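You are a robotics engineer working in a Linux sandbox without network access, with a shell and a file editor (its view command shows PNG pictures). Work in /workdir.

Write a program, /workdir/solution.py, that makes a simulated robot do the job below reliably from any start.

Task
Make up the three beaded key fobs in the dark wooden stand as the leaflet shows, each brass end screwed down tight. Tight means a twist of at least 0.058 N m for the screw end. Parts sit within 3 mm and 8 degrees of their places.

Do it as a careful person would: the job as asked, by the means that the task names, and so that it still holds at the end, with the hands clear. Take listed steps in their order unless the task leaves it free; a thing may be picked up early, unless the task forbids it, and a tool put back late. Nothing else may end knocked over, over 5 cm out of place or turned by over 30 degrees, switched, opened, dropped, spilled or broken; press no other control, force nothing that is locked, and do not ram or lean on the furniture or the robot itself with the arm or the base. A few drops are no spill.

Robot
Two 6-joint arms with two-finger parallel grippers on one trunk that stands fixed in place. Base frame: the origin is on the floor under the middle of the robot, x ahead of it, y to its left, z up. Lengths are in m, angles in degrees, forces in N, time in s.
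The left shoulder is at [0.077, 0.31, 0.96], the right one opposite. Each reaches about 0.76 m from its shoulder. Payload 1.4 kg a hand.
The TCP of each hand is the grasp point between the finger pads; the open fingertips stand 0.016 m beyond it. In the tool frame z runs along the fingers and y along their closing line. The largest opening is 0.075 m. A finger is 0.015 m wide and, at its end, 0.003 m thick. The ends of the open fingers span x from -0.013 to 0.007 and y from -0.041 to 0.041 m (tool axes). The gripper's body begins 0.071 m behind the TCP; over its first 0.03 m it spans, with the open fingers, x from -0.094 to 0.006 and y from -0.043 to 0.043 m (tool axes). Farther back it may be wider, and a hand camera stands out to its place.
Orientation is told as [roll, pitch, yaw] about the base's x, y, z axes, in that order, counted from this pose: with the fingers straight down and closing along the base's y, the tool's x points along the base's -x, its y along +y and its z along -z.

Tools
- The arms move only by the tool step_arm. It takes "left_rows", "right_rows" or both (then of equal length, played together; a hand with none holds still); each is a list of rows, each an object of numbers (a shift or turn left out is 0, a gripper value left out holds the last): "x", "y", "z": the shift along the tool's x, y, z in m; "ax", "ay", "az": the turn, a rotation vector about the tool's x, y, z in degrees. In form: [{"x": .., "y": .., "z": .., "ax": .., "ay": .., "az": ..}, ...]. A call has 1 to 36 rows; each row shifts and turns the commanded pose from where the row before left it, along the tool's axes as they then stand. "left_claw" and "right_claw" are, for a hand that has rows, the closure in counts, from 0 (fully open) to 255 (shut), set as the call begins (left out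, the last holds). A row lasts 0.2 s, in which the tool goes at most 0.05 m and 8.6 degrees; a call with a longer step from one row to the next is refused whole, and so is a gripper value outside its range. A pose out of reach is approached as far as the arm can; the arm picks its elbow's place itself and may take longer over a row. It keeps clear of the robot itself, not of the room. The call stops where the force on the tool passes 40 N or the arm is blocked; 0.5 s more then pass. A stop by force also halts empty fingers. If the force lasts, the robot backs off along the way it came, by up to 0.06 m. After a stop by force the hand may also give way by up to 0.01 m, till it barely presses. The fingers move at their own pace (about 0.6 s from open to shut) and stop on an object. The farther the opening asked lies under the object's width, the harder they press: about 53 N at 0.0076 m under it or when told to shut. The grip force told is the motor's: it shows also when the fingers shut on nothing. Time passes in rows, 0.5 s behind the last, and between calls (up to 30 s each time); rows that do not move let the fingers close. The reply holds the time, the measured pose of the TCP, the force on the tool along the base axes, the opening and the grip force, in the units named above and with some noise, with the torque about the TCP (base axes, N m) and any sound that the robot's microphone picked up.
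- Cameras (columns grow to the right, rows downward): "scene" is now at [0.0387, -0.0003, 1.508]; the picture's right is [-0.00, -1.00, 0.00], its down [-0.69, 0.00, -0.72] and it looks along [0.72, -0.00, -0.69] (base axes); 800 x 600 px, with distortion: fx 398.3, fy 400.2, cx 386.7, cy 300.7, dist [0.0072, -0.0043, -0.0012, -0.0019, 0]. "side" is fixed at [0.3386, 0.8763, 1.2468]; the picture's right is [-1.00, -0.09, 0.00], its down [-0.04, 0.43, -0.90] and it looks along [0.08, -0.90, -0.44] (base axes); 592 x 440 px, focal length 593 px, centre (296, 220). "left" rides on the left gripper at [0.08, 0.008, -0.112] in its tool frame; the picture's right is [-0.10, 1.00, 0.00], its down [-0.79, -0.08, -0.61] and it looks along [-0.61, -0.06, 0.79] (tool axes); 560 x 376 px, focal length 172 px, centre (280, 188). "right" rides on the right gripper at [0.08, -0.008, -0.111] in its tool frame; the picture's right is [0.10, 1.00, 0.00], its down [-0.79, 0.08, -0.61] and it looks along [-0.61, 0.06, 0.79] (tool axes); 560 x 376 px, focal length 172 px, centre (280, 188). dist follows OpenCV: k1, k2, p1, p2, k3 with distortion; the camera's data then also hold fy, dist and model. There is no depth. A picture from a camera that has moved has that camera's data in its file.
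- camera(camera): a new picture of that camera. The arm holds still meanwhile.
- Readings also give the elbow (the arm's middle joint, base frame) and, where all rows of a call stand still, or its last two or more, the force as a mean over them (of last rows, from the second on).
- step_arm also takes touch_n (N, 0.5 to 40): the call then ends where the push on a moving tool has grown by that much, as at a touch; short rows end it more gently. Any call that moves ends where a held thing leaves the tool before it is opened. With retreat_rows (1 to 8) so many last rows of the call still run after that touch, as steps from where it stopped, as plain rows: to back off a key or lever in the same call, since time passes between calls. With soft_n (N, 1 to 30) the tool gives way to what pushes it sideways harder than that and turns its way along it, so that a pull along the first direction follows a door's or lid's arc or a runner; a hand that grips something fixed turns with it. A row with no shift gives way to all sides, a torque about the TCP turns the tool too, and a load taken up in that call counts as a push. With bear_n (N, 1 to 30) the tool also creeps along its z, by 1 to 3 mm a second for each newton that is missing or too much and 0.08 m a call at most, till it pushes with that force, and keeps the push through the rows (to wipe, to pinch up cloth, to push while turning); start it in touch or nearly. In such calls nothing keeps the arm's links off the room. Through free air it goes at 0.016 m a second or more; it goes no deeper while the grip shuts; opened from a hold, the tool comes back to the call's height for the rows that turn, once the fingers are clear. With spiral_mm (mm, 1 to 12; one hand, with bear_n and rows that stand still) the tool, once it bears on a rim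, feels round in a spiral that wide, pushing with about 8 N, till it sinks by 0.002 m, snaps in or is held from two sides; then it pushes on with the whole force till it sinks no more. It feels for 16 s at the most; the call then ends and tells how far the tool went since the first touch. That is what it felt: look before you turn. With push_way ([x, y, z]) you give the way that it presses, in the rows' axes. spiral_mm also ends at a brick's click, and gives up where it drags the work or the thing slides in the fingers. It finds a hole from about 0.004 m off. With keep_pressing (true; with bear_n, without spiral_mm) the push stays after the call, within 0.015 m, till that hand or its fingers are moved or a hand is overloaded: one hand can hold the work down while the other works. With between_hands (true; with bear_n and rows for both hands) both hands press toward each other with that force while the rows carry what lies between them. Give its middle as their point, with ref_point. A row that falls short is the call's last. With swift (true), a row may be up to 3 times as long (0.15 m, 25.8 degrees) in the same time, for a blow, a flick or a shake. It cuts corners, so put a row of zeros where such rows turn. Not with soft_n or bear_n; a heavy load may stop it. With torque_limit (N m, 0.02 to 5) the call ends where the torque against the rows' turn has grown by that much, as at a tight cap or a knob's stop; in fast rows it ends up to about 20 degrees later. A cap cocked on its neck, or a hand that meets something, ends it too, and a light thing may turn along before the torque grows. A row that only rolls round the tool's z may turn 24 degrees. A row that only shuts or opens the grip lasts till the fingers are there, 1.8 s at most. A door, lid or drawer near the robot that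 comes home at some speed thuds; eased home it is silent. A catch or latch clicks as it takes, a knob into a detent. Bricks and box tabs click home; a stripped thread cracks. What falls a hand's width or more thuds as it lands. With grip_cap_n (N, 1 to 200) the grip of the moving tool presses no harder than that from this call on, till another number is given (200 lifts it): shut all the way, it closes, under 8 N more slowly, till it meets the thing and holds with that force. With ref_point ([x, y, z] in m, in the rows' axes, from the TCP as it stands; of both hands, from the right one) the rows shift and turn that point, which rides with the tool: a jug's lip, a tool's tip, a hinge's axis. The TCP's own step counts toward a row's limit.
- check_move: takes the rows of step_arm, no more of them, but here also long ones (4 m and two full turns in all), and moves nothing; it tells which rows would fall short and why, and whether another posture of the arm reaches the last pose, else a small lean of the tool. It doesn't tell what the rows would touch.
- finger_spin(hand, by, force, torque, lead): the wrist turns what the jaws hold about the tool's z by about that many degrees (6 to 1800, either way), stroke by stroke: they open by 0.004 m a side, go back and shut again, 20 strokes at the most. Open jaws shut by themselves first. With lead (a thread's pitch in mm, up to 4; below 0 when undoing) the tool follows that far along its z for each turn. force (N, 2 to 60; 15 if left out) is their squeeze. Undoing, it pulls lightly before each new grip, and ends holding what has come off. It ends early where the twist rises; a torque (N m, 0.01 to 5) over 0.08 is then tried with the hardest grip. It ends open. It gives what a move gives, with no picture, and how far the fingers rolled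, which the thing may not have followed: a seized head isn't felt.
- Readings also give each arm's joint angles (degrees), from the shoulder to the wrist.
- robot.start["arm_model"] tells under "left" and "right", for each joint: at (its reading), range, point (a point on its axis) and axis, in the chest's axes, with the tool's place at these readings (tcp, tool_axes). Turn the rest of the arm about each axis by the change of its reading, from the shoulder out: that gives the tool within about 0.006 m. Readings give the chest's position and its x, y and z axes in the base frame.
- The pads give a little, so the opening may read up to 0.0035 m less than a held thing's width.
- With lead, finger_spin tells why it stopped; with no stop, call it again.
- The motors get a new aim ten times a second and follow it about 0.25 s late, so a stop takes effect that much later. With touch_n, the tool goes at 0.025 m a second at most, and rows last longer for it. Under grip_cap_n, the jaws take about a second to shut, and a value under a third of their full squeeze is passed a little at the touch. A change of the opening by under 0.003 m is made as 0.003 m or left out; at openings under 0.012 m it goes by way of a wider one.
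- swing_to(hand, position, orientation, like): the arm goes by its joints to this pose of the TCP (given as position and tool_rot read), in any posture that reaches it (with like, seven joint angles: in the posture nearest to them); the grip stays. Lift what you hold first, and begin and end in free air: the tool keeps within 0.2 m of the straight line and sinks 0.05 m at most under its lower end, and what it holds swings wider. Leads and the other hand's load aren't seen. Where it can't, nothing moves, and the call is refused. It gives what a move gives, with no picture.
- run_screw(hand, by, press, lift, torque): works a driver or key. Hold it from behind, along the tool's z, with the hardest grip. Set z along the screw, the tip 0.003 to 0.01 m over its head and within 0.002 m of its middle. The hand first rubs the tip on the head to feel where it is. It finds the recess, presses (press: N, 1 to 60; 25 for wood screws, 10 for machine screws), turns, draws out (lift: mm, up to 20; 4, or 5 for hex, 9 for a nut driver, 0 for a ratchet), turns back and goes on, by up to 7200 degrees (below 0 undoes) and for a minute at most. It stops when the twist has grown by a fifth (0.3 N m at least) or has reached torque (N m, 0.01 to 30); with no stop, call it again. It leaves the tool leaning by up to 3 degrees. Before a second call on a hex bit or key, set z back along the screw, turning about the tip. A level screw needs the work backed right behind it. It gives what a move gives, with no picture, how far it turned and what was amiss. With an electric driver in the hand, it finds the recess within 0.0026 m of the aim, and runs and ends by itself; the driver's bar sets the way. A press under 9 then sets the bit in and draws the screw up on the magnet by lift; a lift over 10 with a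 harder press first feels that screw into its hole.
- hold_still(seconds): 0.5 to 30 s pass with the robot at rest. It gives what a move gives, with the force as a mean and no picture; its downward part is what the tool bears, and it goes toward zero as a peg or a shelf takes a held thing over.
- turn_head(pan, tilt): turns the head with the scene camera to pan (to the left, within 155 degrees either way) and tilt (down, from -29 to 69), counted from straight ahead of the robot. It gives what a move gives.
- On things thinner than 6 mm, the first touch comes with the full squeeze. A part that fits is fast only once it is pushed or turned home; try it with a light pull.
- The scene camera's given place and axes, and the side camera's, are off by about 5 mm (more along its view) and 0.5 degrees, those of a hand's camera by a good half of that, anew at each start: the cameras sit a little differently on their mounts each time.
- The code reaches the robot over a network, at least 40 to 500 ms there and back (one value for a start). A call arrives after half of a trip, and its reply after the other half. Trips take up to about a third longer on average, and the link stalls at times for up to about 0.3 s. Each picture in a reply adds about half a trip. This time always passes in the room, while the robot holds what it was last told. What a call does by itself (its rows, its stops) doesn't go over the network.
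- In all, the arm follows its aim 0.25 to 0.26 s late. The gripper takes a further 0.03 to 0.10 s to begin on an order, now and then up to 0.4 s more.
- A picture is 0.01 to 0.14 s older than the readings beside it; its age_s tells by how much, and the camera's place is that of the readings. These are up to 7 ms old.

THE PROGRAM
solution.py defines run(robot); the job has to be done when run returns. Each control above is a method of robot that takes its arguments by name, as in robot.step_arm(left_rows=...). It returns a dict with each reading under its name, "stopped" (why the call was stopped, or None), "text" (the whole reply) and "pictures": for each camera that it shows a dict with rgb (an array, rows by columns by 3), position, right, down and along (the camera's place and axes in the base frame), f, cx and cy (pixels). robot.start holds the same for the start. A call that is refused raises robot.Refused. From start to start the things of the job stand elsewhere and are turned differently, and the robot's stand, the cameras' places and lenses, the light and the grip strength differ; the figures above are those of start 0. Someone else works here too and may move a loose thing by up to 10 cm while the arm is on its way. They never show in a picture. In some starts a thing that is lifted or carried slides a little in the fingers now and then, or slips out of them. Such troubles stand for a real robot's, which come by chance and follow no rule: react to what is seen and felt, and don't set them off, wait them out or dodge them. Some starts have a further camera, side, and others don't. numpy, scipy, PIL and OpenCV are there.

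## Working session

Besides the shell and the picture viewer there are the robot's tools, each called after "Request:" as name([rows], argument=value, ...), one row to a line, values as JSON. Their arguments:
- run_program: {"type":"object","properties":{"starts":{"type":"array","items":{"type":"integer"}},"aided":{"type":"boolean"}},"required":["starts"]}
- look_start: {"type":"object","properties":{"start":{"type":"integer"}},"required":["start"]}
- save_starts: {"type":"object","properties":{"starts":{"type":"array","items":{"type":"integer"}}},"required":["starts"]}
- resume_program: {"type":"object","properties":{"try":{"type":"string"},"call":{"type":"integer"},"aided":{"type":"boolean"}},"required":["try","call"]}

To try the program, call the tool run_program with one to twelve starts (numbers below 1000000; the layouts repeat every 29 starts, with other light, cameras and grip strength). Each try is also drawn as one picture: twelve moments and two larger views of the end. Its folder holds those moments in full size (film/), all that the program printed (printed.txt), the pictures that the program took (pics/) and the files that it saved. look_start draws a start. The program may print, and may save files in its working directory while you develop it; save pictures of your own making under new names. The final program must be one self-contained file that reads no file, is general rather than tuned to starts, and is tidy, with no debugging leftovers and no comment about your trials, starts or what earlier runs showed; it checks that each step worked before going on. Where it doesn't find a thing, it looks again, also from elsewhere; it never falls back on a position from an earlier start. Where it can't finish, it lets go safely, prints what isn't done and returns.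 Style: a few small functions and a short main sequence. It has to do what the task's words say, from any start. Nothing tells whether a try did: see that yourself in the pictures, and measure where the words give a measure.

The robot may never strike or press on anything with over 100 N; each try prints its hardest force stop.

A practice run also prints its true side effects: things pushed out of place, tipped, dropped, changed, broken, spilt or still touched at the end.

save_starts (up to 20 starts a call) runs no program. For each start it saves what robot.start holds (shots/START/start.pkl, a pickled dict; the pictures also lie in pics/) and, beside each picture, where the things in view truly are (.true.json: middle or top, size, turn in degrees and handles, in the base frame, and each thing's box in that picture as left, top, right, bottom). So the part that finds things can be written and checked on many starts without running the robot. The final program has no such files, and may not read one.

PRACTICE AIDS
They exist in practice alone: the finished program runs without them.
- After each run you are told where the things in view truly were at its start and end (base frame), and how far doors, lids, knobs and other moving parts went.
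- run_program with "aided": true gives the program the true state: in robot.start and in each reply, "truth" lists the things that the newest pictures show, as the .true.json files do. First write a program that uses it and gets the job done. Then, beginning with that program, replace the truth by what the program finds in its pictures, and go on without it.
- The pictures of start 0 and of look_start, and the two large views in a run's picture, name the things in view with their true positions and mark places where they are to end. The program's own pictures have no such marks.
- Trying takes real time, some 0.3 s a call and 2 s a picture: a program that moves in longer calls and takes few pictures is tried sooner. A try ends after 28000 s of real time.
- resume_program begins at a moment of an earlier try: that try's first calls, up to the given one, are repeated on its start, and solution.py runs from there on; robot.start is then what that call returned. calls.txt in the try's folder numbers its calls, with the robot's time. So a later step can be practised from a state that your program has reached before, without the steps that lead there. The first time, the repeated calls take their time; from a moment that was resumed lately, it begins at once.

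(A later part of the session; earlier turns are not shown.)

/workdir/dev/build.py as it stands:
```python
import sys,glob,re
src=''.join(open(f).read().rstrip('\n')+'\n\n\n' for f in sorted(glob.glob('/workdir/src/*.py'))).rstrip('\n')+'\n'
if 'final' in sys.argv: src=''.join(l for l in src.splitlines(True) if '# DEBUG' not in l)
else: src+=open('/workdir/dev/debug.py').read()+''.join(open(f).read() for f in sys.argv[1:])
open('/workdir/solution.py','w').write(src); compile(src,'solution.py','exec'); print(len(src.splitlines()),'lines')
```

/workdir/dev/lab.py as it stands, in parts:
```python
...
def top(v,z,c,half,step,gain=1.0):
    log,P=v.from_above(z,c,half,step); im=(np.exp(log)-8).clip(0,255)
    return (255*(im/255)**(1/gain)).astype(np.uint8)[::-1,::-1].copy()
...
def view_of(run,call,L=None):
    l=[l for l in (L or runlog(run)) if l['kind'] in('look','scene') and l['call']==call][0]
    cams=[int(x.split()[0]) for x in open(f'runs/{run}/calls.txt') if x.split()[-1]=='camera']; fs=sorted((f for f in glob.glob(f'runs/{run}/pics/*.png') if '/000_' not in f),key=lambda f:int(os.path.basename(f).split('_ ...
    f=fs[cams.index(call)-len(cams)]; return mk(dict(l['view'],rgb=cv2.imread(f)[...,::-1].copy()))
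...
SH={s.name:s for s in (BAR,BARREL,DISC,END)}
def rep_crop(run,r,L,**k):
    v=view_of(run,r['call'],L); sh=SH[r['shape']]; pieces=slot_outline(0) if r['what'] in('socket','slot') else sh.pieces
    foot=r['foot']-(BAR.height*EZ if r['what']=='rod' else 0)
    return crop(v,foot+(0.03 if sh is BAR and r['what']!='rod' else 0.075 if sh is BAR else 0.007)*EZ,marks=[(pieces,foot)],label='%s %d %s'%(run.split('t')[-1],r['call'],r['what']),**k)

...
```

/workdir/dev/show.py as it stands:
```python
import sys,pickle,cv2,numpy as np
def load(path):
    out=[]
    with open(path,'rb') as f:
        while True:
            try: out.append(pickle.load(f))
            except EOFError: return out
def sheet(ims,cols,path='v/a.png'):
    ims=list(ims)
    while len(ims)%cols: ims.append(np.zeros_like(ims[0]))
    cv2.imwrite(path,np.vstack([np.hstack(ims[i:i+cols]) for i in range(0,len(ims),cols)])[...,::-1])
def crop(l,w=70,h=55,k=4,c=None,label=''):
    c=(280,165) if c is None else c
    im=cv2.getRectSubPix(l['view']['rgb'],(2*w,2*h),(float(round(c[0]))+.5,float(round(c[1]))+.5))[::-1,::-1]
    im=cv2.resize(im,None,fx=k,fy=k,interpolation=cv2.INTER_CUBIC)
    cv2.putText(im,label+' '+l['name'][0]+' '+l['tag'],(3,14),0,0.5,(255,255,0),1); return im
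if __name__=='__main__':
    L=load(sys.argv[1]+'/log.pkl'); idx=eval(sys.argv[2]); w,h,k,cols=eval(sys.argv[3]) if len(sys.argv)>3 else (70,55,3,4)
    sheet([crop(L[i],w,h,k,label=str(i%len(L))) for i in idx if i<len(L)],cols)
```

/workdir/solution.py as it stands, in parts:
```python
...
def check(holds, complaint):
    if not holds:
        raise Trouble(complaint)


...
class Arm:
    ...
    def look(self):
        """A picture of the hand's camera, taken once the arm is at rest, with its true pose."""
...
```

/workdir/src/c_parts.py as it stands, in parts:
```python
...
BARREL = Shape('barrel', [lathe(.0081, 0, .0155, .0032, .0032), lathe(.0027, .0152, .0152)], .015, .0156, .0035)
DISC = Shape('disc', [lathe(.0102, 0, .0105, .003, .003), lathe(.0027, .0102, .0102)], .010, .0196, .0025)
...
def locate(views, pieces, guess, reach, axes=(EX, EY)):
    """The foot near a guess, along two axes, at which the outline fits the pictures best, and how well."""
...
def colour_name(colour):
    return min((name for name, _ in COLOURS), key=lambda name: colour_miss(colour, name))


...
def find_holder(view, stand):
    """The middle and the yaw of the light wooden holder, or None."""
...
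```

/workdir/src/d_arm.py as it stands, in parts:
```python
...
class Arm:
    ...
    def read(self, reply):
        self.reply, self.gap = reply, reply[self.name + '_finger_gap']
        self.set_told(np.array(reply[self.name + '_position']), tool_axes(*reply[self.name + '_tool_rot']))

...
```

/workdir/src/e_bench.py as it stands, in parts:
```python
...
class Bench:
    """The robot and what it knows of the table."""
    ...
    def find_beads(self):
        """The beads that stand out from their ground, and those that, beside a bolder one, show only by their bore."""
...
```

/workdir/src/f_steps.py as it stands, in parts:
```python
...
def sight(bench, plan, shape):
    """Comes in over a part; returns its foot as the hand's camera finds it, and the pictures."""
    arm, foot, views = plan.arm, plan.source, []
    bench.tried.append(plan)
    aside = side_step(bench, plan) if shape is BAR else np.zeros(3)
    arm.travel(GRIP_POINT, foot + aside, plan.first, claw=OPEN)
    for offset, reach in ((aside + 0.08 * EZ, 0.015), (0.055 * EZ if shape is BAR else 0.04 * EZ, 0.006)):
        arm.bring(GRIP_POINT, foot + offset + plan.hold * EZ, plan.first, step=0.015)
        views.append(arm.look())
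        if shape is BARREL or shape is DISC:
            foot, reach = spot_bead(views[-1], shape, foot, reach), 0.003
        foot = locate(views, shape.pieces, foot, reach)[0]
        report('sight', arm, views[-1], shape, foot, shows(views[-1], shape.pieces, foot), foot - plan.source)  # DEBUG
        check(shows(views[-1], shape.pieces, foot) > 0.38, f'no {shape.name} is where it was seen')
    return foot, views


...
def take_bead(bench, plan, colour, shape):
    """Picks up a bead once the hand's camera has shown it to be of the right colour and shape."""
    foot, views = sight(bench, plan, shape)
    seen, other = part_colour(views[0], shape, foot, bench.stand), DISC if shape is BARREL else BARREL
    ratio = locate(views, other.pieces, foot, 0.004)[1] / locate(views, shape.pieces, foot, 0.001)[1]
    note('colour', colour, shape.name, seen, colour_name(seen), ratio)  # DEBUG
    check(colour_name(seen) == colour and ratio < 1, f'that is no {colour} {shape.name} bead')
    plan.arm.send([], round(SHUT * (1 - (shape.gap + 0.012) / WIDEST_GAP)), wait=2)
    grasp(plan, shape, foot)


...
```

View /workdir/v/a.png

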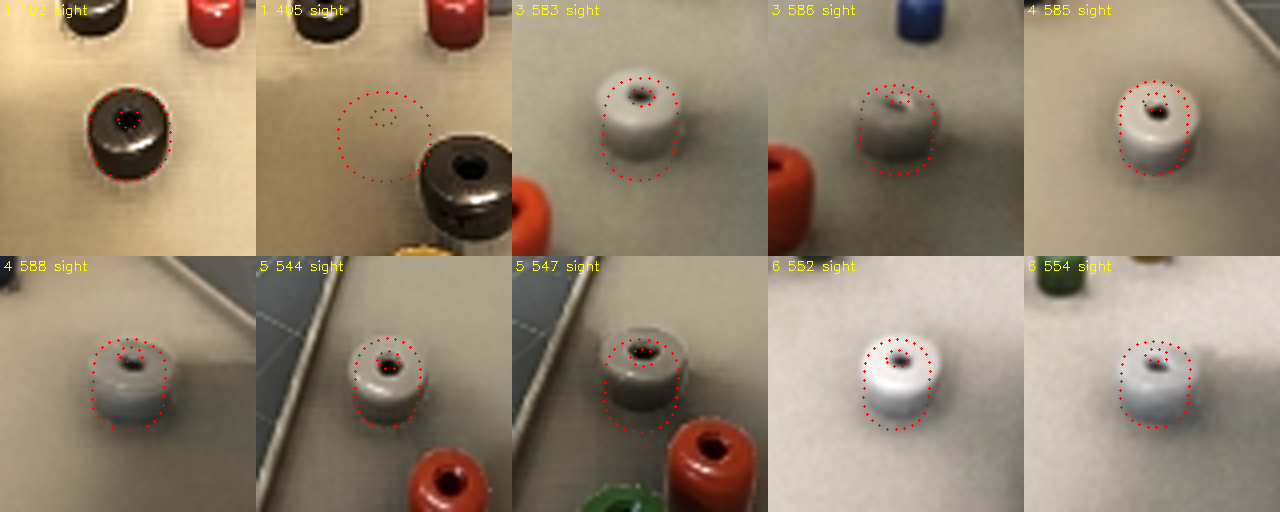

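```bash
cd /workdir && sed -i 's/locate(views, other.pieces, foot, 0.004)/locate(views, other.pieces, foot, 0.008)/' src/f_steps.py && cat > /tmp/r1.py <<'E'
exec(open('dev/lab.py').read())
import re
def runlog(run):
    L=[]; f=open(f'runs/{run}/log.pkl','rb')
    while True:
        try: L.append(pickle.load(f))
        except Exception: return L
R=[]
for d in sorted(glob.glob('runs/034_*')+glob.glob('runs/030_*')+glob.glob('runs/036_*')+glob.glob('runs/037_*')):
    run=d[5:]; L=runlog(run); lines=open(f'runs/{run}/notes.txt').read().splitlines()
    for i,l in enumerate(lines):
        if l.startswith('colour white') or l.startswith('colour yellow'):
            cs=[int(re.search(r'#(\d+)',x).group(1)) for x in lines[i-4:i] if 'sight #' in x][-2:]
            r=[r for r in L if r['kind']=='report' and r['call']==cs[-1]][0]; V=[view_of(run,c,L) for c in cs]; sh=SH[r['shape']]; o=DISC if sh is BARREL else BARREL
            own=locate(V,sh.pieces,r['foot'],0.001)[1]; R.append((run,l.split()[1],sh.name,[round(float(locate(V,o.pieces,r['foot'],x)[1]/own),2) for x in (0.004,0.008)]))
a=np.array([r[3] for r in R]); print(len(a)); print([r for r in R if 0.88<r[3][0]<1.1 or r[3][1]-r[3][0]>0.02])
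E
export OMP_NUM_THREADS=1; python3 /tmp/r1.py; python3 dev/build.py dev/x_pairs.py
```

```text
115
[('030_start47', 'white', 'disc', [0.72, 0.77]), ('034_start76', 'white', 'disc', [0.76, 0.78]), ('034_start89', 'white', 'disc', [0.83, 0.86]), ('036_start6', 'white', 'barrel', [0.77, 0.8]), ('037_start2', 'yellow', 'barrel', [0.89, 0.89]), ('037_start5', 'white', 'barrel', [0.96, 1.32])]
1440 lines
```

Request:
run_program(starts=[1,3,4,5,6,7], aided=true)

```text
start 1: the program ran to its end; ended at 1270 s after 1094 calls; force stops 0; side effects: none; picture: runs/038_start1/film.png
truly, at the start (base frame, m): bead bar middle [0.505, -0.128, 0.789], turned -64.0 degrees; bead bar middle [0.527, -0.173, 0.789], turned -64.0 degrees; bead bar middle [0.55, -0.218, 0.789], turned -64.0 degrees; black disc bead middle [0.611, 0.14, 0.749], turned 76.0 degrees; orange barrel bead middle [0.488, -0.444, 0.751], turned 115.0 degrees; white disc bead middle [0.555, -0.463, 0.749], turned 115.0 degrees; orange barrel bead middle [0.511, -0.488, 0.751], turned 115.0 degrees; black disc bead middle [0.564, 0.148, 0.749], turned 76.0 degrees; blue barrel bead middle [0.532, -0.426, 0.751], turned 115.0 degrees; white barrel bead middle [0.598, 0.09, 0.751], turned 76.0 degrees; red barrel bead middle [0.553, 0.103, 0.751], turned 76.0 degrees; blue barrel bead middle [0.621, -0.378, 0.751], turned 115.0 degrees; green barrel bead middle [0.502, 0.111, 0.751], turned 76.0 degrees; yellow barrel bead middle [0.639, -0.427, 0.751], turned 115.0 degrees; brown barrel bead middle [0.661, 0.129, 0.751], turned 76.0 degrees; green barrel bead middle [0.574, -0.402, 0.751], turned 115.0 degrees
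truly, at the end (base frame, m): bead bar middle [0.65, -0.065, 0.793], turned -90.0 degrees; bead bar middle [0.65, -0.14, 0.793], turned -90.0 degrees; bead bar middle [0.65, -0.215, 0.793], turned -90.0 degrees; black disc bead middle [0.651, -0.065, 0.826], turned 46.0 degrees; orange barrel bead middle [0.65, -0.064, 0.788], turned 122.0 degrees; white disc bead middle [0.65, -0.064, 0.801], turned 174.0 degrees; orange barrel bead middle [0.65, -0.064, 0.813], turned -147.0 degrees; black disc bead middle [0.651, -0.065, 0.776], turned 46.0 degrees; blue barrel bead middle [0.651, -0.139, 0.823], turned 109.0 degrees; white barrel bead middle [0.65, -0.14, 0.793], turned 41.0 degrees; red barrel bead middle [0.65, -0.139, 0.808], turned 14.0 degrees; blue barrel bead middle [0.651, -0.139, 0.778], turned 138.0 degrees; green barrel bead middle [0.651, -0.215, 0.823], turned 40.0 degrees; yellow barrel bead middle [0.651, -0.215, 0.793], turned 115.0 degrees; brown barrel bead middle [0.651, -0.215, 0.808], turned 41.0 degrees; green barrel bead middle [0.651, -0.215, 0.778], turned 132.0 degrees
stacks [6, 5, 5]

start 3: the program ran to its end; ended at 1234 s after 1036 calls; force stops 0; side effects: none; picture: runs/038_start3/film.png
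truly, at the start (base frame, m): bead bar middle [0.502, 0.095, 0.789], turned -93.0 degrees; bead bar middle [0.5, 0.045, 0.789], turned -93.0 degrees; bead bar middle [0.498, -0.005, 0.789], turned -93.0 degrees; black disc bead middle [0.552, 0.315, 0.749], turned 78.0 degrees; orange barrel bead middle [0.442, -0.23, 0.751], turned 73.0 degrees; white disc bead middle [0.478, -0.288, 0.749], turned 73.0 degrees; orange barrel bead middle [0.429, -0.278, 0.751], turned 73.0 degrees; black disc bead middle [0.505, 0.322, 0.749], turned 78.0 degrees; blue barrel bead middle [0.486, -0.246, 0.751], turned 73.0 degrees; white barrel bead middle [0.541, 0.265, 0.751], turned 78.0 degrees; red barrel bead middle [0.496, 0.276, 0.751], turned 78.0 degrees; blue barrel bead middle [0.585, -0.269, 0.751], turned 73.0 degrees; green barrel bead middle [0.444, 0.283, 0.751], turned 78.0 degrees; yellow barrel bead middle [0.566, -0.317, 0.751], turned 73.0 degrees; brown barrel bead middle [0.603, 0.307, 0.751], turned 78.0 degrees; green barrel bead middle [0.533, -0.255, 0.751], turned 73.0 degrees
truly, at the end (base frame, m): bead bar middle [0.6, 0.085, 0.793], turned -90.0 degrees; bead bar middle [0.6, 0.01, 0.793], turned -90.0 degrees; bead bar middle [0.6, -0.065, 0.793], turned -90.0 degrees; black disc bead middle [0.601, 0.085, 0.776], turned 61.0 degrees; orange barrel bead middle [0.601, 0.085, 0.813], turned 108.0 degrees; white disc bead middle [0.601, 0.085, 0.801], turned 133.0 degrees; orange barrel bead middle [0.601, 0.085, 0.788], turned 115.0 degrees; black disc bead middle [0.601, 0.085, 0.826], turned 48.0 degrees; blue barrel bead middle [0.601, 0.01, 0.778], turned 96.0 degrees; white barrel bead middle [0.601, 0.01, 0.793], turned 47.0 degrees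; red barrel bead middle [0.6, 0.011, 0.808], turned 49.0 degrees; blue barrel bead middle [0.6, 0.011, 0.823], turned 98.0 degrees; green barrel bead middle [0.6, -0.065, 0.823], turned 42.0 degrees; yellow barrel bead middle [0.599, -0.065, 0.793], turned 97.0 degrees; brown barrel bead middle [0.6, -0.065, 0.808], turned 19.0 degrees; green barrel bead middle [0.601, -0.064, 0.778], turned 91.0 degrees
bead 2 of fob 2: that is no white barrel bead
stacks [6, 5, 5]

start 4: the program ran to its end; ended at 954 s after 937 calls; force stops 0; side effects: none; picture: runs/038_start4/film.png
truly, at the start (base frame, m): bead bar middle [0.508, 0.083, 0.789], turned -89.0 degrees; bead bar middle [0.51, 0.033, 0.789], turned -89.0 degrees; bead bar middle [0.511, -0.017, 0.789], turned -89.0 degrees; black disc bead middle [0.574, 0.238, 0.749], turned 85.0 degrees; orange barrel bead middle [0.443, -0.336, 0.751], turned 117.0 degrees; white disc bead middle [0.511, -0.352, 0.749], turned 117.0 degrees; orange barrel bead middle [0.468, -0.379, 0.751], turned 117.0 degrees; black disc bead middle [0.527, 0.239, 0.749], turned 85.0 degrees; blue barrel bead middle [0.487, -0.316, 0.751], turned 117.0 degrees; white barrel bead middle [0.569, 0.187, 0.751], turned 85.0 degrees; red barrel bead middle [0.522, 0.193, 0.751], turned 85.0 degrees; blue barrel bead middle [0.573, -0.264, 0.751], turned 117.0 degrees; green barrel bead middle [0.471, 0.194, 0.751], turned 85.0 degrees; yellow barrel bead middle [0.593, -0.312, 0.751], turned 117.0 degrees; brown barrel bead middle [0.625, 0.235, 0.751], turned 85.0 degrees; green barrel bead middle [0.527, -0.29, 0.751], turned 117.0 degrees
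truly, at the end (base frame, m): bead bar middle [0.6, 0.035, 0.793], turned -92.0 degrees; bead bar middle [0.6, -0.115, 0.793], turned -90.0 degrees; bead bar middle [0.6, -0.04, 0.793], turned -90.0 degrees; black disc bead middle [0.6, 0.035, 0.826], turned 61.0 degrees; orange barrel bead middle [0.6, 0.035, 0.788], turned 155.0 degrees; white disc bead middle [0.6, 0.035, 0.801], turned 106.0 degrees; orange barrel bead middle [0.6, 0.035, 0.813], turned 152.0 degrees; black disc bead middle [0.6, 0.035, 0.776], turned 91.0 degrees; blue barrel bead middle [0.6, -0.04, 0.823], turned 180.0 degrees; white barrel bead middle [0.601, -0.04, 0.793], turned 67.0 degrees; red barrel bead middle [0.601, -0.04, 0.808], turned 55.0 degrees; blue barrel bead middle [0.6, -0.04, 0.778], turned 135.0 degrees; green barrel bead middle [0.601, -0.115, 0.778], turned 55.0 degrees; yellow barrel bead middle [0.6, -0.114, 0.793], turned 136.0 degrees; brown barrel bead middle [0.6, -0.115, 0.808], turned 25.0 degrees; green barrel bead middle [0.6, -0.115, 0.823], turned 135.0 degrees
stacks [6, 5, 5]

start 5: the program ran to its end; ended at 1012 s after 952 calls; force stops 0; side effects: none; picture: runs/038_start5/film.png
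truly, at the start (base frame, m): bead bar middle [0.434, 0.002, 0.789], turned -95.0 degrees; bead bar middle [0.429, -0.048, 0.789], turned -95.0 degrees; bead bar middle [0.425, -0.098, 0.789], turned -95.0 degrees; black disc bead middle [0.542, 0.327, 0.749], turned 113.0 degrees; orange barrel bead middle [0.389, -0.279, 0.751], turned 111.0 degrees; white disc bead middle [0.454, -0.303, 0.749], turned 111.0 degrees; orange barrel bead middle [0.409, -0.325, 0.751], turned 111.0 degrees; black disc bead middle [0.499, 0.304, 0.749], turned 113.0 degrees; blue barrel bead middle [0.434, -0.265, 0.751], turned 111.0 degrees; white barrel bead middle [0.562, 0.279, 0.751], turned 113.0 degrees; red barrel bead middle [0.518, 0.262, 0.751], turned 113.0 degrees; blue barrel bead middle [0.525, -0.222, 0.751], turned 111.0 degrees; green barrel bead middle [0.472, 0.238, 0.751], turned 113.0 degrees; yellow barrel bead middle [0.54, -0.272, 0.751], turned 111.0 degrees; brown barrel bead middle [0.588, 0.349, 0.751], turned 113.0 degrees; green barrel bead middle [0.476, -0.243, 0.751], turned 111.0 degrees
truly, at the end (base frame, m): bead bar middle [0.55, 0.085, 0.793], turned -90.0 degrees; bead bar middle [0.55, 0.01, 0.793], turned -90.0 degrees; bead bar middle [0.55, -0.065, 0.793], turned -89.0 degrees; black disc bead middle [0.55, 0.085, 0.826], turned 83.0 degrees; orange barrel bead middle [0.551, 0.084, 0.813], turned 159.0 degrees; white disc bead middle [0.551, 0.084, 0.801], turned 159.0 degrees; orange barrel bead middle [0.55, 0.085, 0.788], turned 156.0 degrees; black disc bead middle [0.55, 0.085, 0.776], turned 89.0 degrees; blue barrel bead middle [0.55, 0.01, 0.823], turned 135.0 degrees; white barrel bead middle [0.55, 0.01, 0.793], turned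 84.0 degrees; red barrel bead middle [0.551, 0.01, 0.808], turned 90.0 degrees; blue barrel bead middle [0.551, 0.011, 0.778], turned 129.0 degrees; green barrel bead middle [0.55, -0.065, 0.823], turned 90.0 degrees; yellow barrel bead middle [0.55, -0.064, 0.793], turned 134.0 degrees; brown barrel bead middle [0.55, -0.065, 0.808], turned 72.0 degrees; green barrel bead middle [0.55, -0.064, 0.778], turned 129.0 degrees
bead 2 of fob 1: the fingers did not close on the barrel
bead 2 of fob 2: that is no white barrel bead
stacks [6, 5, 5]

start 6: the program ran to its end; ended at 862 s after 741 calls; force stops 0; side effects: none; picture: runs/038_start6/film.png
truly, at the start (base frame, m): bead bar middle [0.536, -0.062, 0.789], turned -87.0 degrees; bead bar middle [0.538, -0.112, 0.789], turned -87.0 degrees; bead bar middle [0.541, -0.162, 0.789], turned -87.0 degrees; black disc bead middle [0.525, 0.275, 0.749], turned 102.0 degrees; orange barrel bead middle [0.476, -0.288, 0.751], turned 70.0 degrees; white disc bead middle [0.509, -0.349, 0.749], turned 70.0 degrees; orange barrel bead middle [0.461, -0.336, 0.751], turned 70.0 degrees; black disc bead middle [0.479, 0.262, 0.749], turned 102.0 degrees; blue barrel bead middle [0.52, -0.307, 0.751], turned 70.0 degrees; white barrel bead middle [0.536, 0.225, 0.751], turned 102.0 degrees; red barrel bead middle [0.49, 0.217, 0.751], turned 102.0 degrees; blue barrel bead middle [0.617, -0.335, 0.751], turned 70.0 degrees; green barrel bead middle [0.44, 0.202, 0.751], turned 102.0 degrees; yellow barrel bead middle [0.595, -0.382, 0.751], turned 70.0 degrees; brown barrel bead middle [0.575, 0.289, 0.751], turned 102.0 degrees; green barrel bead middle [0.566, -0.318, 0.751], turned 70.0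 degrees
truly, at the end (base frame, m): bead bar middle [0.6, 0.035, 0.793], turned -90.0 degrees; bead bar middle [0.6, -0.04, 0.793], turned -90.0 degrees; bead bar middle [0.6, -0.115, 0.793], turned -90.0 degrees; black disc bead middle [0.601, 0.035, 0.776], turned 78.0 degrees; orange barrel bead middle [0.562, -0.29, 0.751], turned 32.0 degrees; white disc bead middle [0.6, 0.035, 0.801], turned 106.0 degrees; orange barrel bead middle [0.6, 0.035, 0.788], turned 106.0 degrees; black disc bead middle [0.445, 0.23, 0.754], turned 35.0 degrees; blue barrel bead middle [0.601, -0.04, 0.778], turned 88.0 degrees; white barrel bead middle [0.601, -0.04, 0.793], turned 85.0 degrees; red barrel bead middle [0.46, 0.219, 0.751], turned 102.0 degrees; blue barrel bead middle [0.62, -0.331, 0.751], turned 70.0 degrees; green barrel bead middle [0.6, -0.114, 0.778], turned 63.0 degrees; yellow barrel bead middle [0.6, -0.115, 0.793], turned 106.0 degrees; brown barrel bead middle [0.575, 0.289, 0.751], turned 102.0 degrees; green barrel bead middle [0.57, -0.314, 0.751], turned 70.0 degrees
bead 3 of fob 2: that is no red barrel bead
bead 3 of fob 2: that is no red barrel bead
bead 3 of fob 2: the fingers met something
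bead 3 of fob 2: that is no red barrel bead
bead 3 of fob 2: that is no red barrel bead
bead 3 of fob 2: that is no red barrel bead
bead 3 of fob 2: that is no red barrel bead
bead 3 of fob 2: that is no red barrel bead
bead 3 of fob 2: that is no red barrel bead
GIVE UP bead 3 of fob 2 keeps going wrong
stacks [4, 3, 3]

start 7: the program ran to its end; ended at 986 s after 944 calls; force stops 0; side effects: none; picture: runs/038_start7/film.png
truly, at the start (base frame, m): bead bar middle [0.443, -0.064, 0.789], turned -91.0 degrees; bead bar middle [0.442, -0.114, 0.789], turned -91.0 degrees; bead bar middle [0.441, -0.164, 0.789], turned -91.0 degrees; black disc bead middle [0.48, 0.113, 0.749], turned 98.0 degrees; orange barrel bead middle [0.376, -0.373, 0.751], turned 89.0 degrees; white disc bead middle [0.427, -0.42, 0.749], turned 89.0 degrees; orange barrel bead middle [0.377, -0.423, 0.751], turned 89.0 degrees; black disc bead middle [0.433, 0.103, 0.749], turned 98.0 degrees; blue barrel bead middle [0.423, -0.376, 0.751], turned 89.0 degrees; white barrel bead middle [0.487, 0.062, 0.751], turned 98.0 degrees; red barrel bead middle [0.44, 0.057, 0.751], turned 98.0 degrees; blue barrel bead middle [0.524, -0.373, 0.751], turned 89.0 degrees; green barrel bead middle [0.389, 0.046, 0.751], turned 98.0 degrees; yellow barrel bead middle [0.519, -0.424, 0.751], turned 89.0 degrees; brown barrel bead middle [0.53, 0.123, 0.751], turned 98.0 degrees; green barrel bead middle [0.471, -0.373, 0.751], turned 89.0 degrees
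truly, at the end (base frame, m): bead bar middle [0.55, -0.215, 0.793], turned -90.0 degrees; bead bar middle [0.55, -0.139, 0.793], turned -90.0 degrees; bead bar middle [0.55, -0.065, 0.793], turned -90.0 degrees; black disc bead middle [0.55, -0.064, 0.776], turned 86.0 degrees; orange barrel bead middle [0.55, -0.064, 0.788], turned 113.0 degrees; white disc bead middle [0.55, -0.065, 0.801], turned 130.0 degrees; orange barrel bead middle [0.551, -0.064, 0.813], turned 149.0 degrees; black disc bead middle [0.551, -0.065, 0.826], turned 74.0 degrees; blue barrel bead middle [0.55, -0.139, 0.778], turned 137.0 degrees; white barrel bead middle [0.551, -0.14, 0.793], turned 86.0 degrees; red barrel bead middle [0.551, -0.14, 0.808], turned 74.0 degrees; blue barrel bead middle [0.551, -0.14, 0.823], turned 113.0 degrees; green barrel bead middle [0.55, -0.216, 0.823], turned 62.0 degrees; yellow barrel bead middle [0.55, -0.215, 0.793], turned 119.0 degrees; brown barrel bead middle [0.55, -0.215, 0.808], turned 68.0 degrees; green barrel bead middle [0.55, -0.215, 0.778], turned 110.0 degrees
bead 2 of fob 2: that is no white barrel bead
bead 2 of fob 3: that is no yellow barrel bead
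stacks [6, 5, 5]
```

```bash
cd /workdir && grep "PAIR\|CLOSE" runs/038_start6/notes.txt; awk '/===== bead 3 of fob 2/{n++} n>=1&&n<=5' runs/038_start6/notes.txt | grep -v "^call\|^=====" | cut -c1-250; grep -B6 "TROUBLE.*did not close" runs/038_start5/notes.txt | cut -c1-250; cat > /tmp/m4.py <<'E'
exec(open('dev/lab.py').read())
import re
run='038_start6'; L=runlog(run); lines=open(f'runs/{run}/notes.txt').read().split('===== bead 3 of fob 2',1)[1].splitlines(); ims=[]
sc=[l for l in L if l['kind']=='scene']
for l in sc[-10:-5]:
    v=view_of(run,l['call'],L); b=Bench.__new__(Bench); b.scene=v; b.stand=l['stand']; b.holder=find_holder(v,b.stand); N=b.find_beads(); p=np.array([0.465,0.225])
    im=top(v,0.751,p,(0.064,0.064),0.0005)
    for x in N:
        u=128-(x.foot[:2]-p)/0.0005; cv2.circle(im,(int(u[1]),int(u[0])),2,(255,0,255),-1); cv2.putText(im,'%s%.1f'%(colour_name(x.colour),x.strength),(int(u[1])+4,int(u[0])),0,0.35,(255,255,0),1)
    ims.append(im[:256,:256])
for c in [int(re.search(r'#(\d+)',x).group(1)) for x in lines if 'sight #' in x][:10]:
    r=[r for r in L if r['kind']=='report' and r['call']==c][0]; ims.append(rep_crop(run,r,L,w=32,h=32,k=4))
sheet(ims,5)
E
python3 /tmp/m4.py
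```

```text
PAIR blue barrel bead next to white disc bead 26.8061 25.1195
PAIR trouble red barrel bead no barrel is where it was seen
PAIR yellow barrel bead next to blue barrel bead 25.7469 206.7512
PAIR black disc bead next to green barrel bead 25.5465 57.7874
PAIR orange barrel bead next to green barrel bead 26.3484 101.6233
CLOSE orange barrel bead | green barrel bead 25 0 0
CLOSE white disc bead | blue barrel bead 25 0 0
CLOSE black disc bead | red barrel bead 18 90 0
CLOSE black disc bead | green barrel bead 31 90 0
CLOSE red barrel bead | green barrel bead 26 0 0
CLOSE blue barrel bead | yellow barrel bead 25 0 0
survey #620 holder (array([ 528.06, -118.32]), 4.1) yellow brown orange green brown purple blue white
plan right cost 4.4 [ 567.5 -297.   744.5] headings -42 24 tilt 37 hold 0.0035 
  sight #623 barrel score 0.75 [-1.3  4.4  0. ] truth orange [-0.5 -0.3  0.1] tilt 0
  sight #625 barrel score 0.73 [-1.4  4.5  0. ] truth orange [-0.6 -0.2  0.1] tilt 0
colour red barrel [ 1.13 -0.51  0.1 ] orange 0.8329669
TROUBLE bead 3 of fob 2 that is no red barrel bead
survey #631 holder (array([ 527.96, -118.2 ]), 4.4) black yellow brown orange green brown purple blue white
plan left cost 6.7 [465.5 216.  744.5] headings -60 -30 tilt 43 hold 0.0035 
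  sight #635 barrel score 0.74 [-0.2  0.4  0. ] truth red [0.6 0.7 0.1] tilt 0
  sight #638 barrel score 0.70 [-0.1  0.3  0. ] truth red [0.7 0.6 0.1] tilt 0
colour red barrel [ 0.14 -0.1   0.06] black 0.9085074
TROUBLE bead 3 of fob 2 that is no red barrel bead
survey #644 holder (array([ 525.62, -116.18]), 4.8) yellow red orange green brown purple blue brown white
plan right cost 7.5 [464.  217.5 744.5] headings 66 24 tilt 46 hold 0.0035 
  sight #649 barrel score 0.82 [ 0.3 -0.1  0. ] truth red [-0.4  1.7  0.1] tilt 0
  sight #652 barrel score 0.84 [ 0.4 -0.2  0. ] truth red [-0.3  1.6  0.1] tilt 0
colour red barrel [ 0.82 -0.15  0.22] red 0.8528339
   trace (1.0 2.2 15.2|-1 -2 -3) (0.8 2.6 14.7|-2 -3 -5) (0.6 1.9 14.5|-2 -4 -7) (0.3 2.5 14.3|-2 -6 -9) (1.5 2.5 14.9|-3 -7 -12)
TROUBLE bead 3 of fob 2 the fingers met something
survey #665 holder (array([ 525.85, -119.81]), 4.5) black yellow black red orange green brown purple blue brown white
plan left cost 9.8 [462.5 214.5 744.5] headings -36 -30 tilt 43 hold 0.0035 
  sight #669 barrel score 0.75 [2.9 2.2 0. ] truth red [0.7 0.  0.1] tilt 0
  sight #672 barrel score 0.68 [2.5 2.3 0. ] truth red [0.3 0.1 0.1] tilt 0
colour red barrel [ 0.13 -0.08  0.24] white 0.93574655
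TROUBLE bead 3 of fob 2 that is no red barrel bead
survey #678 holder (array([ 528.12, -117.83]), 4.2) yellow black red orange green brown purple blue white
plan left cost 0.9 [581.  291.  744.5] headings -0 -30 tilt 43 hold 0.0035 
  sight #682 barrel score 0.89 [-1.4 -4.3  0. ] truth brown [-0.1  0.   0.1] tilt 0
  sight #685 barrel score 0.89 [-1.4 -4.3  0. ] truth brown [-0.1  0.   0.1] tilt 0
colour red barrel [ 0.34 -0.28  0.2 ] brown 0.7323848
TROUBLE bead 3 of fob 2 that is no red barrel bead
survey #496 holder (array([421.69, -48.03]), -4.1) green orange orange white blue yellow yellow red black brown purple white
plan right cost 0.8 [ 409.5 -329.   744.5] headings -0 36 tilt 40 hold 0.0035 
  sight #500 barrel score 0.86 [4.5 3.1 0. ] truth orange [ 0.4 -0.4  0.1] tilt 0
  sight #504 barrel score 0.45 [15.9  3.1  0. ] truth yellow [-13.2  -2.4   0.1] tilt 0
colour orange barrel [ 1.02 -0.58 -0.02] orange 0.87621665
   trace (1.0 0.1 10.5|-2 -0 -2) (0.9 0.1 8.0|-2 -0 -2) (-0.2 0.6 5.2|-2 -1 -1) (-0.5 0.9 2.5|-1 -1 -1) (2.1 0.6 1.2|-3 -2 -2)
TROUBLE bead 2 of fob 1 the fingers did not close on the barrel
```

View /workdir/v/a.png

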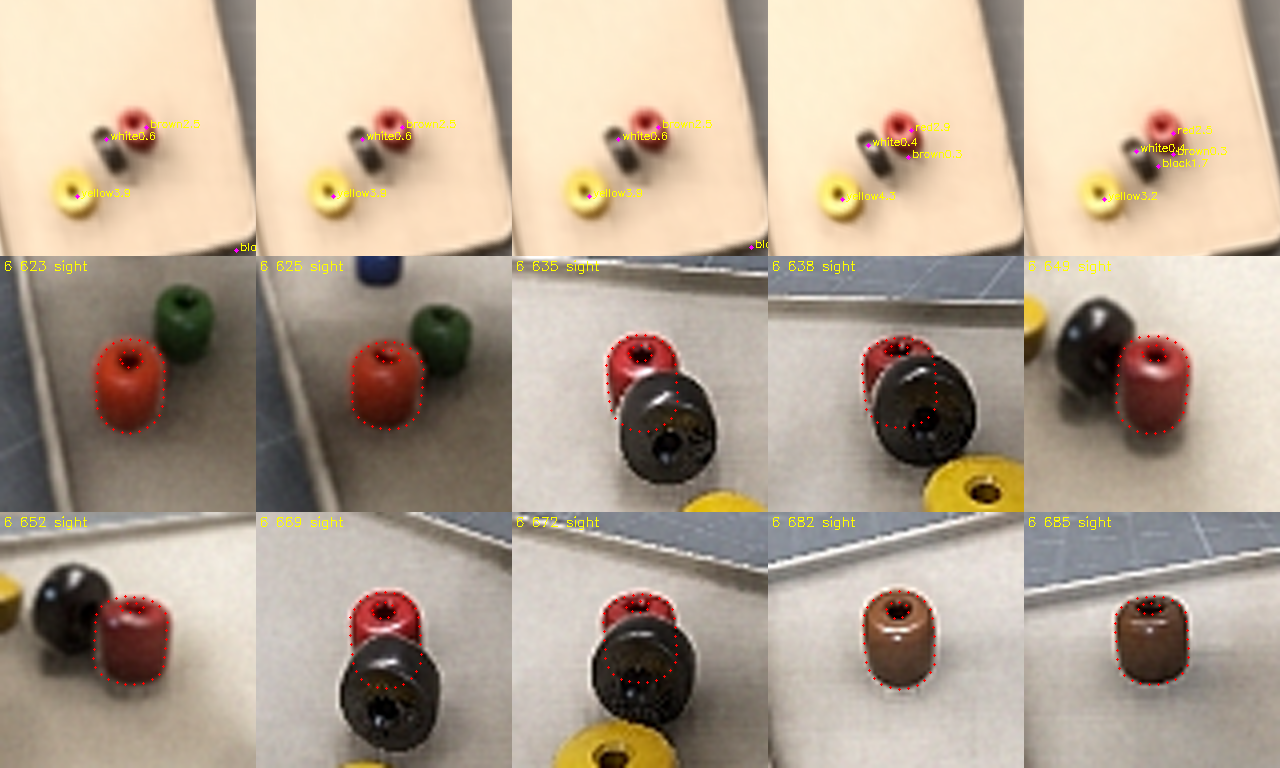

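```bash
cd /workdir && cat > /tmp/h2.py <<'E'
import glob,re,numpy as np,collections
np.set_printoptions(precision=2,suppress=True,linewidth=200)
R=collections.defaultdict(list); bad=[]
for f in sorted(sum((glob.glob('runs/%s_*/notes.txt'%r) for r in ('024','030','034','036','037','038')),[])):
    S=[]
    for l in open(f):
        if l.startswith('plan') or l.startswith('====='): S=[]
        m=re.match(r'\s+sight #\d+ (\w+) score (\S+) \[(.*?)\]',l)
        if m: S.append((m.group(1),float(m.group(2)),np.array(m.group(3).split(),float)))
        if len(S)>=2 and (l.startswith('held') or l.startswith('TROUBLE')):
            d=np.linalg.norm(S[-1][2]-S[-2][2]); 
            (R[S[-1][0]] if l.startswith('held') else bad).append((d,S[-1][1]/S[-2][1]) if l.startswith('held') else (f[5:16],round(d,1),S[-2][1],S[-1][1],l[8:-1][-36:])); S=[]
for k in R:
    a=np.array(R[k]); print(k,len(a),'shift',np.sort(a[:,0])[-5:],'score ratio',np.sort(a[:,1])[:5])
for b in bad:
    if b[1]>2.5 or b[3]/b[2]<0.8: print(b)
E
python3 /tmp/h2.py
```

```text
bar 162 shift [2.22 2.55 2.72 2.73 3.01] score ratio [0.88 0.9  0.9  0.91 0.91]
disc 172 shift [0.58 0.61 0.64 0.71 0.76] score ratio [0.75 0.75 0.77 0.79 0.81]
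barrel 600 shift [0.72 0.78 0.85 0.91 0.92] score ratio [0.79 0.79 0.8  0.81 0.82]
end 108 shift [0.71 0.72 0.72 0.95 1.13] score ratio [0.91 0.92 0.92 0.92 0.92]
('024_start34', np.float64(0.1), 0.88, 0.12, 'fob 3 no barrel is where it was seen')
('024_start36', np.float64(0.1), 0.75, 0.16, 'fob 2 no barrel is where it was seen')
('024_start38', np.float64(0.1), 0.54, 0.16, 'fob 2 no barrel is where it was seen')
('030_start68', np.float64(0.0), 0.89, 0.16, 'f fob 1 no disc is where it was seen')
('034_start63', np.float64(0.0), 0.89, 0.13, 'f fob 1 no disc is where it was seen')
('034_start65', np.float64(0.1), 0.59, 0.14, 'fob 2 no barrel is where it was seen')
('034_start72', np.float64(4.8), 0.72, 0.19, 'fob 2 no barrel is where it was seen')
('034_start75', np.float64(0.6), 0.87, 0.11, 'fob 3 no barrel is where it was seen')
('036_start3/', np.float64(3.1), 0.45, 0.39, 'f fob 2 that is no white barrel bead')
('037_start1/', np.float64(7.5), 0.89, 0.22, 'f fob 1 no disc is where it was seen')
('037_start5/', np.float64(5.5), 0.49, 0.45, ' fingers did not close on the barrel')
('038_start5/', np.float64(11.4), 0.86, 0.45, ' fingers did not close on the barrel')
```

```bash
cd /workdir && python3 - <<'E'
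def sub(p,old,new):
    s=open(p).read(); assert s.count(old)==1,(p,old,s.count(old)); open(p,'w').write(s.replace(old,new))
sub('src/f_steps.py','''        views.append(arm.look())
        if shape is BARREL''','''        views.append(arm.look())
        before = foot
        if shape is BARREL''')
sub('src/f_steps.py','''is where it was seen')
''','''is where it was seen')
    check(np.linalg.norm(foot - before) < 0.005, f'two looks at the {shape.name} do not agree')
''')
sub('src/f_steps.py','''    """Picks up a bead once the hand's camera has shown it to be of the right colour and shape."""''',
'''    """Picks up a bead, with the fingers only just wide enough, once it has shown the right colour and shape."""''')
E
python3 dev/build.py final && python3 /tmp/unused.py; diff dev/final_v1.py solution.py; awk 'length>126' solution.py | wc -l
```

```text
1289 lines
undefined []
long lines []
22c22
< OPEN, AJAR, SHUT = 125, 160, 255
---
> OPEN, AJAR, SHUT, WIDEST_GAP = 125, 160, 255, 0.075
389,392c389,390
< def find_blobs(view, stand, z):
<     """Bead-sized spots that stand out from an even ground."""
<     log, points = view.from_above(z, stand - (0.03, 0), (0.21, MAT_HALF[1]), SURVEY_STEP)
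<     tints = (tint(log) - mat_tint(view, stand)).astype(np.float32)
---
> def stand_out(tints):
>     """How well a bead-sized spot stands out from an even ground round it, at each place; 0 where it hardly does."""
397,400c395,417
<     strength, colour = cv2.GaussianBlur(apart / (rough + 0.04), (0, 0), 1), ring_mean(tints, 0.0025, 0.0065)
<     peaks = (strength == ndi.maximum_filter(strength, 13)) & (strength > 1.5)
<     points[..., 2] = np.where(ground[..., 2] + 2 * (ground[..., 0] - ground[..., 1]) > 0.4, TRAY_Z, MAT_Z + 0.0005)
<     return [Blob(*values) for values in zip(points[peaks], colour[peaks], ground[peaks], strength[peaks])]
---
>     strength = cv2.GaussianBlur(apart / (rough + 0.04), (0, 0), 1)
>     return strength * (strength > 1.5)
> 
> 
> def bore_depth(tints):
>     """How much darker each place is than all of a small ring round it; 0 where that is too little for a bore."""
>     ring = np.abs(np.hypot(*np.mgrid[-4:5, -4:5]) * SURVEY_STEP - 0.005) < 0.0006
>     depth = ndi.minimum_filter(tints[..., 2], footprint=ring) - tints[..., 2]
>     return depth * (depth > 0.2)
> 
> 
> def find_blobs(view, stand, z, rating):
>     """The spots on a level plane at which a rating of its tints peaks."""
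>     log, points = view.from_above(z, stand - (0.03, 0), (0.21, MAT_HALF[1]), SURVEY_STEP)
>     tints, blobs = (tint(log) - mat_tint(view, stand)).astype(np.float32), []
>     strength, colours = rating(tints), ring_mean(tints, 0.0025, 0.0065)
>     ring = (lathe(0.015 / SURVEY_STEP, 0, 0)[:32, :2] * (1.15, 1)).round().astype(int)
>     peaks = (strength == ndi.maximum_filter(strength, 13)) & (strength > 0)
>     for place in map(tuple, np.argwhere(peaks[3:-3, 3:-3]) + 3):
>         ground = np.median(tints[tuple((ring + place).clip(0, np.subtract(peaks.shape, 1)).T)], 0)
>         level = TRAY_Z if ground[2] + 2 * (ground[0] - ground[1]) > 0.4 else MAT_Z + 0.0005
>         blobs.append(Blob(np.r_[points[place][:2], level], colours[place], ground, strength[place]))
>     return blobs
718,719c735,737
<         self.beads = [blob for blob in find_blobs(self.scene, self.stand, 0.751) if self.is_bead(blob)]
<         self.ends = [np.r_[blob.foot[:2], HOLDER_TOP] for blob in find_blobs(self.scene, self.stand, HOLDER_TOP + 0.007)
---
>         self.beads = self.find_beads()
>         self.ends = [np.r_[blob.foot[:2], HOLDER_TOP]
>                      for blob in find_blobs(self.scene, self.stand, HOLDER_TOP + 0.007, stand_out)
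731c749,750
<         return sum(np.linalg.norm(foot - place) < 0.015 for place in self.tried)
---
>         """The headings from which a part at that place has been tried in this step."""
>         return np.array([heading_of(plan.first) for plan in self.tried if np.linalg.norm(foot - plan.source) < 0.015])
742c761
<         name, away = colour_name(blob.colour), blob.foot[:2] - self.stand
---
>         away = blob.foot[:2] - self.stand
745c764,773
<                 and colour_miss(blob.colour, name) < 3.5 and blob.strength > (1.7 if name == 'white' else 2.6))
---
>                 and colour_miss(blob.colour, colour_name(blob.colour)) < 3.5)
> 
>     def find_beads(self):
>         """The beads that stand out from their ground, and those that, beside a bolder one, show only by their bore."""
>         beads = list(filter(self.is_bead, find_blobs(self.scene, self.stand, 0.751, stand_out)))
>         for blob in filter(self.is_bead, find_blobs(self.scene, self.stand, 0.757, bore_depth)):
>             known = [colour_name(bead.colour) for bead in beads if np.linalg.norm(bead.foot - blob.foot) < 0.016]
>             if colour_name(blob.colour) not in known + ['black']:
>                 beads.append(blob)
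>         return beads
755c783
<         return np.array(wide + [column for column in thin if np.linalg.norm(column[:2] - spare[:2]) > 0.012])
---
>         return np.array(wide + [column for column in thin if np.linalg.norm(column[:2] - spare[:2]) > 0.015])
796a825
>     """The costs of all tilts and headings at a place; headings that have failed there cost more."""
798,799c827,829
<     return np.array([[pose_cost(arm, point, heading + yaw, tilt, columns, TRAVEL_Z + hold) for heading in HEADINGS]
<                      for tilt in TILTS])
---
>     failed = 6 * np.exp(-((HEADINGS[:, None] + yaw - bench.tries_at(foot)) / 20) ** 2).sum(1)
>     return failed + [[pose_cost(arm, point, heading + yaw, tilt, columns, TRAVEL_Z + hold) for heading in HEADINGS]
>                      for tilt in TILTS]
856c886
<     bench.tried.append(foot)
---
>     bench.tried.append(plan)
861a892
>         before = foot
865a897
>     check(np.linalg.norm(foot - before) < 0.005, f'two looks at the {shape.name} do not agree')
871,872c903,904
<     arm = plan.arm
<     check(arm.lower(GRIP_POINT, foot + plan.hold * EZ, plan.first), 'the fingers met something')
---
>     arm, goal = plan.arm, foot + plan.hold * EZ
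>     check(arm.lower(GRIP_POINT, goal, plan.first), 'the fingers met something')
875a908
>     check(np.linalg.norm(arm.place_of(GRIP_POINT) - goal) < 0.0052, 'the hand was pushed aside as it closed')
993c1026
<                key=lambda plan: plan.cost + 60 * plan.hold + 20 * bench.tries_at(plan.source))
---
>                key=lambda plan: plan.cost + 60 * plan.hold + 20 * len(bench.tries_at(plan.source)))
1029c1062,1063
<         return bench.tries_at(bead.foot) + 1.5 * (colour_name(bead.colour) != colour) - 2 * handed_over
---
>         faint, unlike = max((1.7 if colour == 'white' else 2.6) - bead.strength, 0), colour_name(bead.colour) != colour
>         return 0.7 * len(bench.tries_at(bead.foot)) + 0.25 * faint + 1.5 * unlike - 2.2 * handed_over
1047c1081
<     """Picks up a bead once the hand's camera has shown it to be of the right colour and shape."""
---
>     """Picks up a bead, with the fingers only just wide enough, once it has shown the right colour and shape."""
1050c1084
<     ratio = locate(views, other.pieces, foot, 0.004)[1] / locate(views, shape.pieces, foot, 0.001)[1]
---
>     ratio = locate(views, other.pieces, foot, 0.008)[1] / locate(views, shape.pieces, foot, 0.001)[1]
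1051a1086
>     plan.arm.send([], round(SHUT * (1 - (shape.gap + 0.012) / WIDEST_GAP)), wait=2)
1224c1259
<     for failures in range(6):
---
>     for failures in range(9):
0
```

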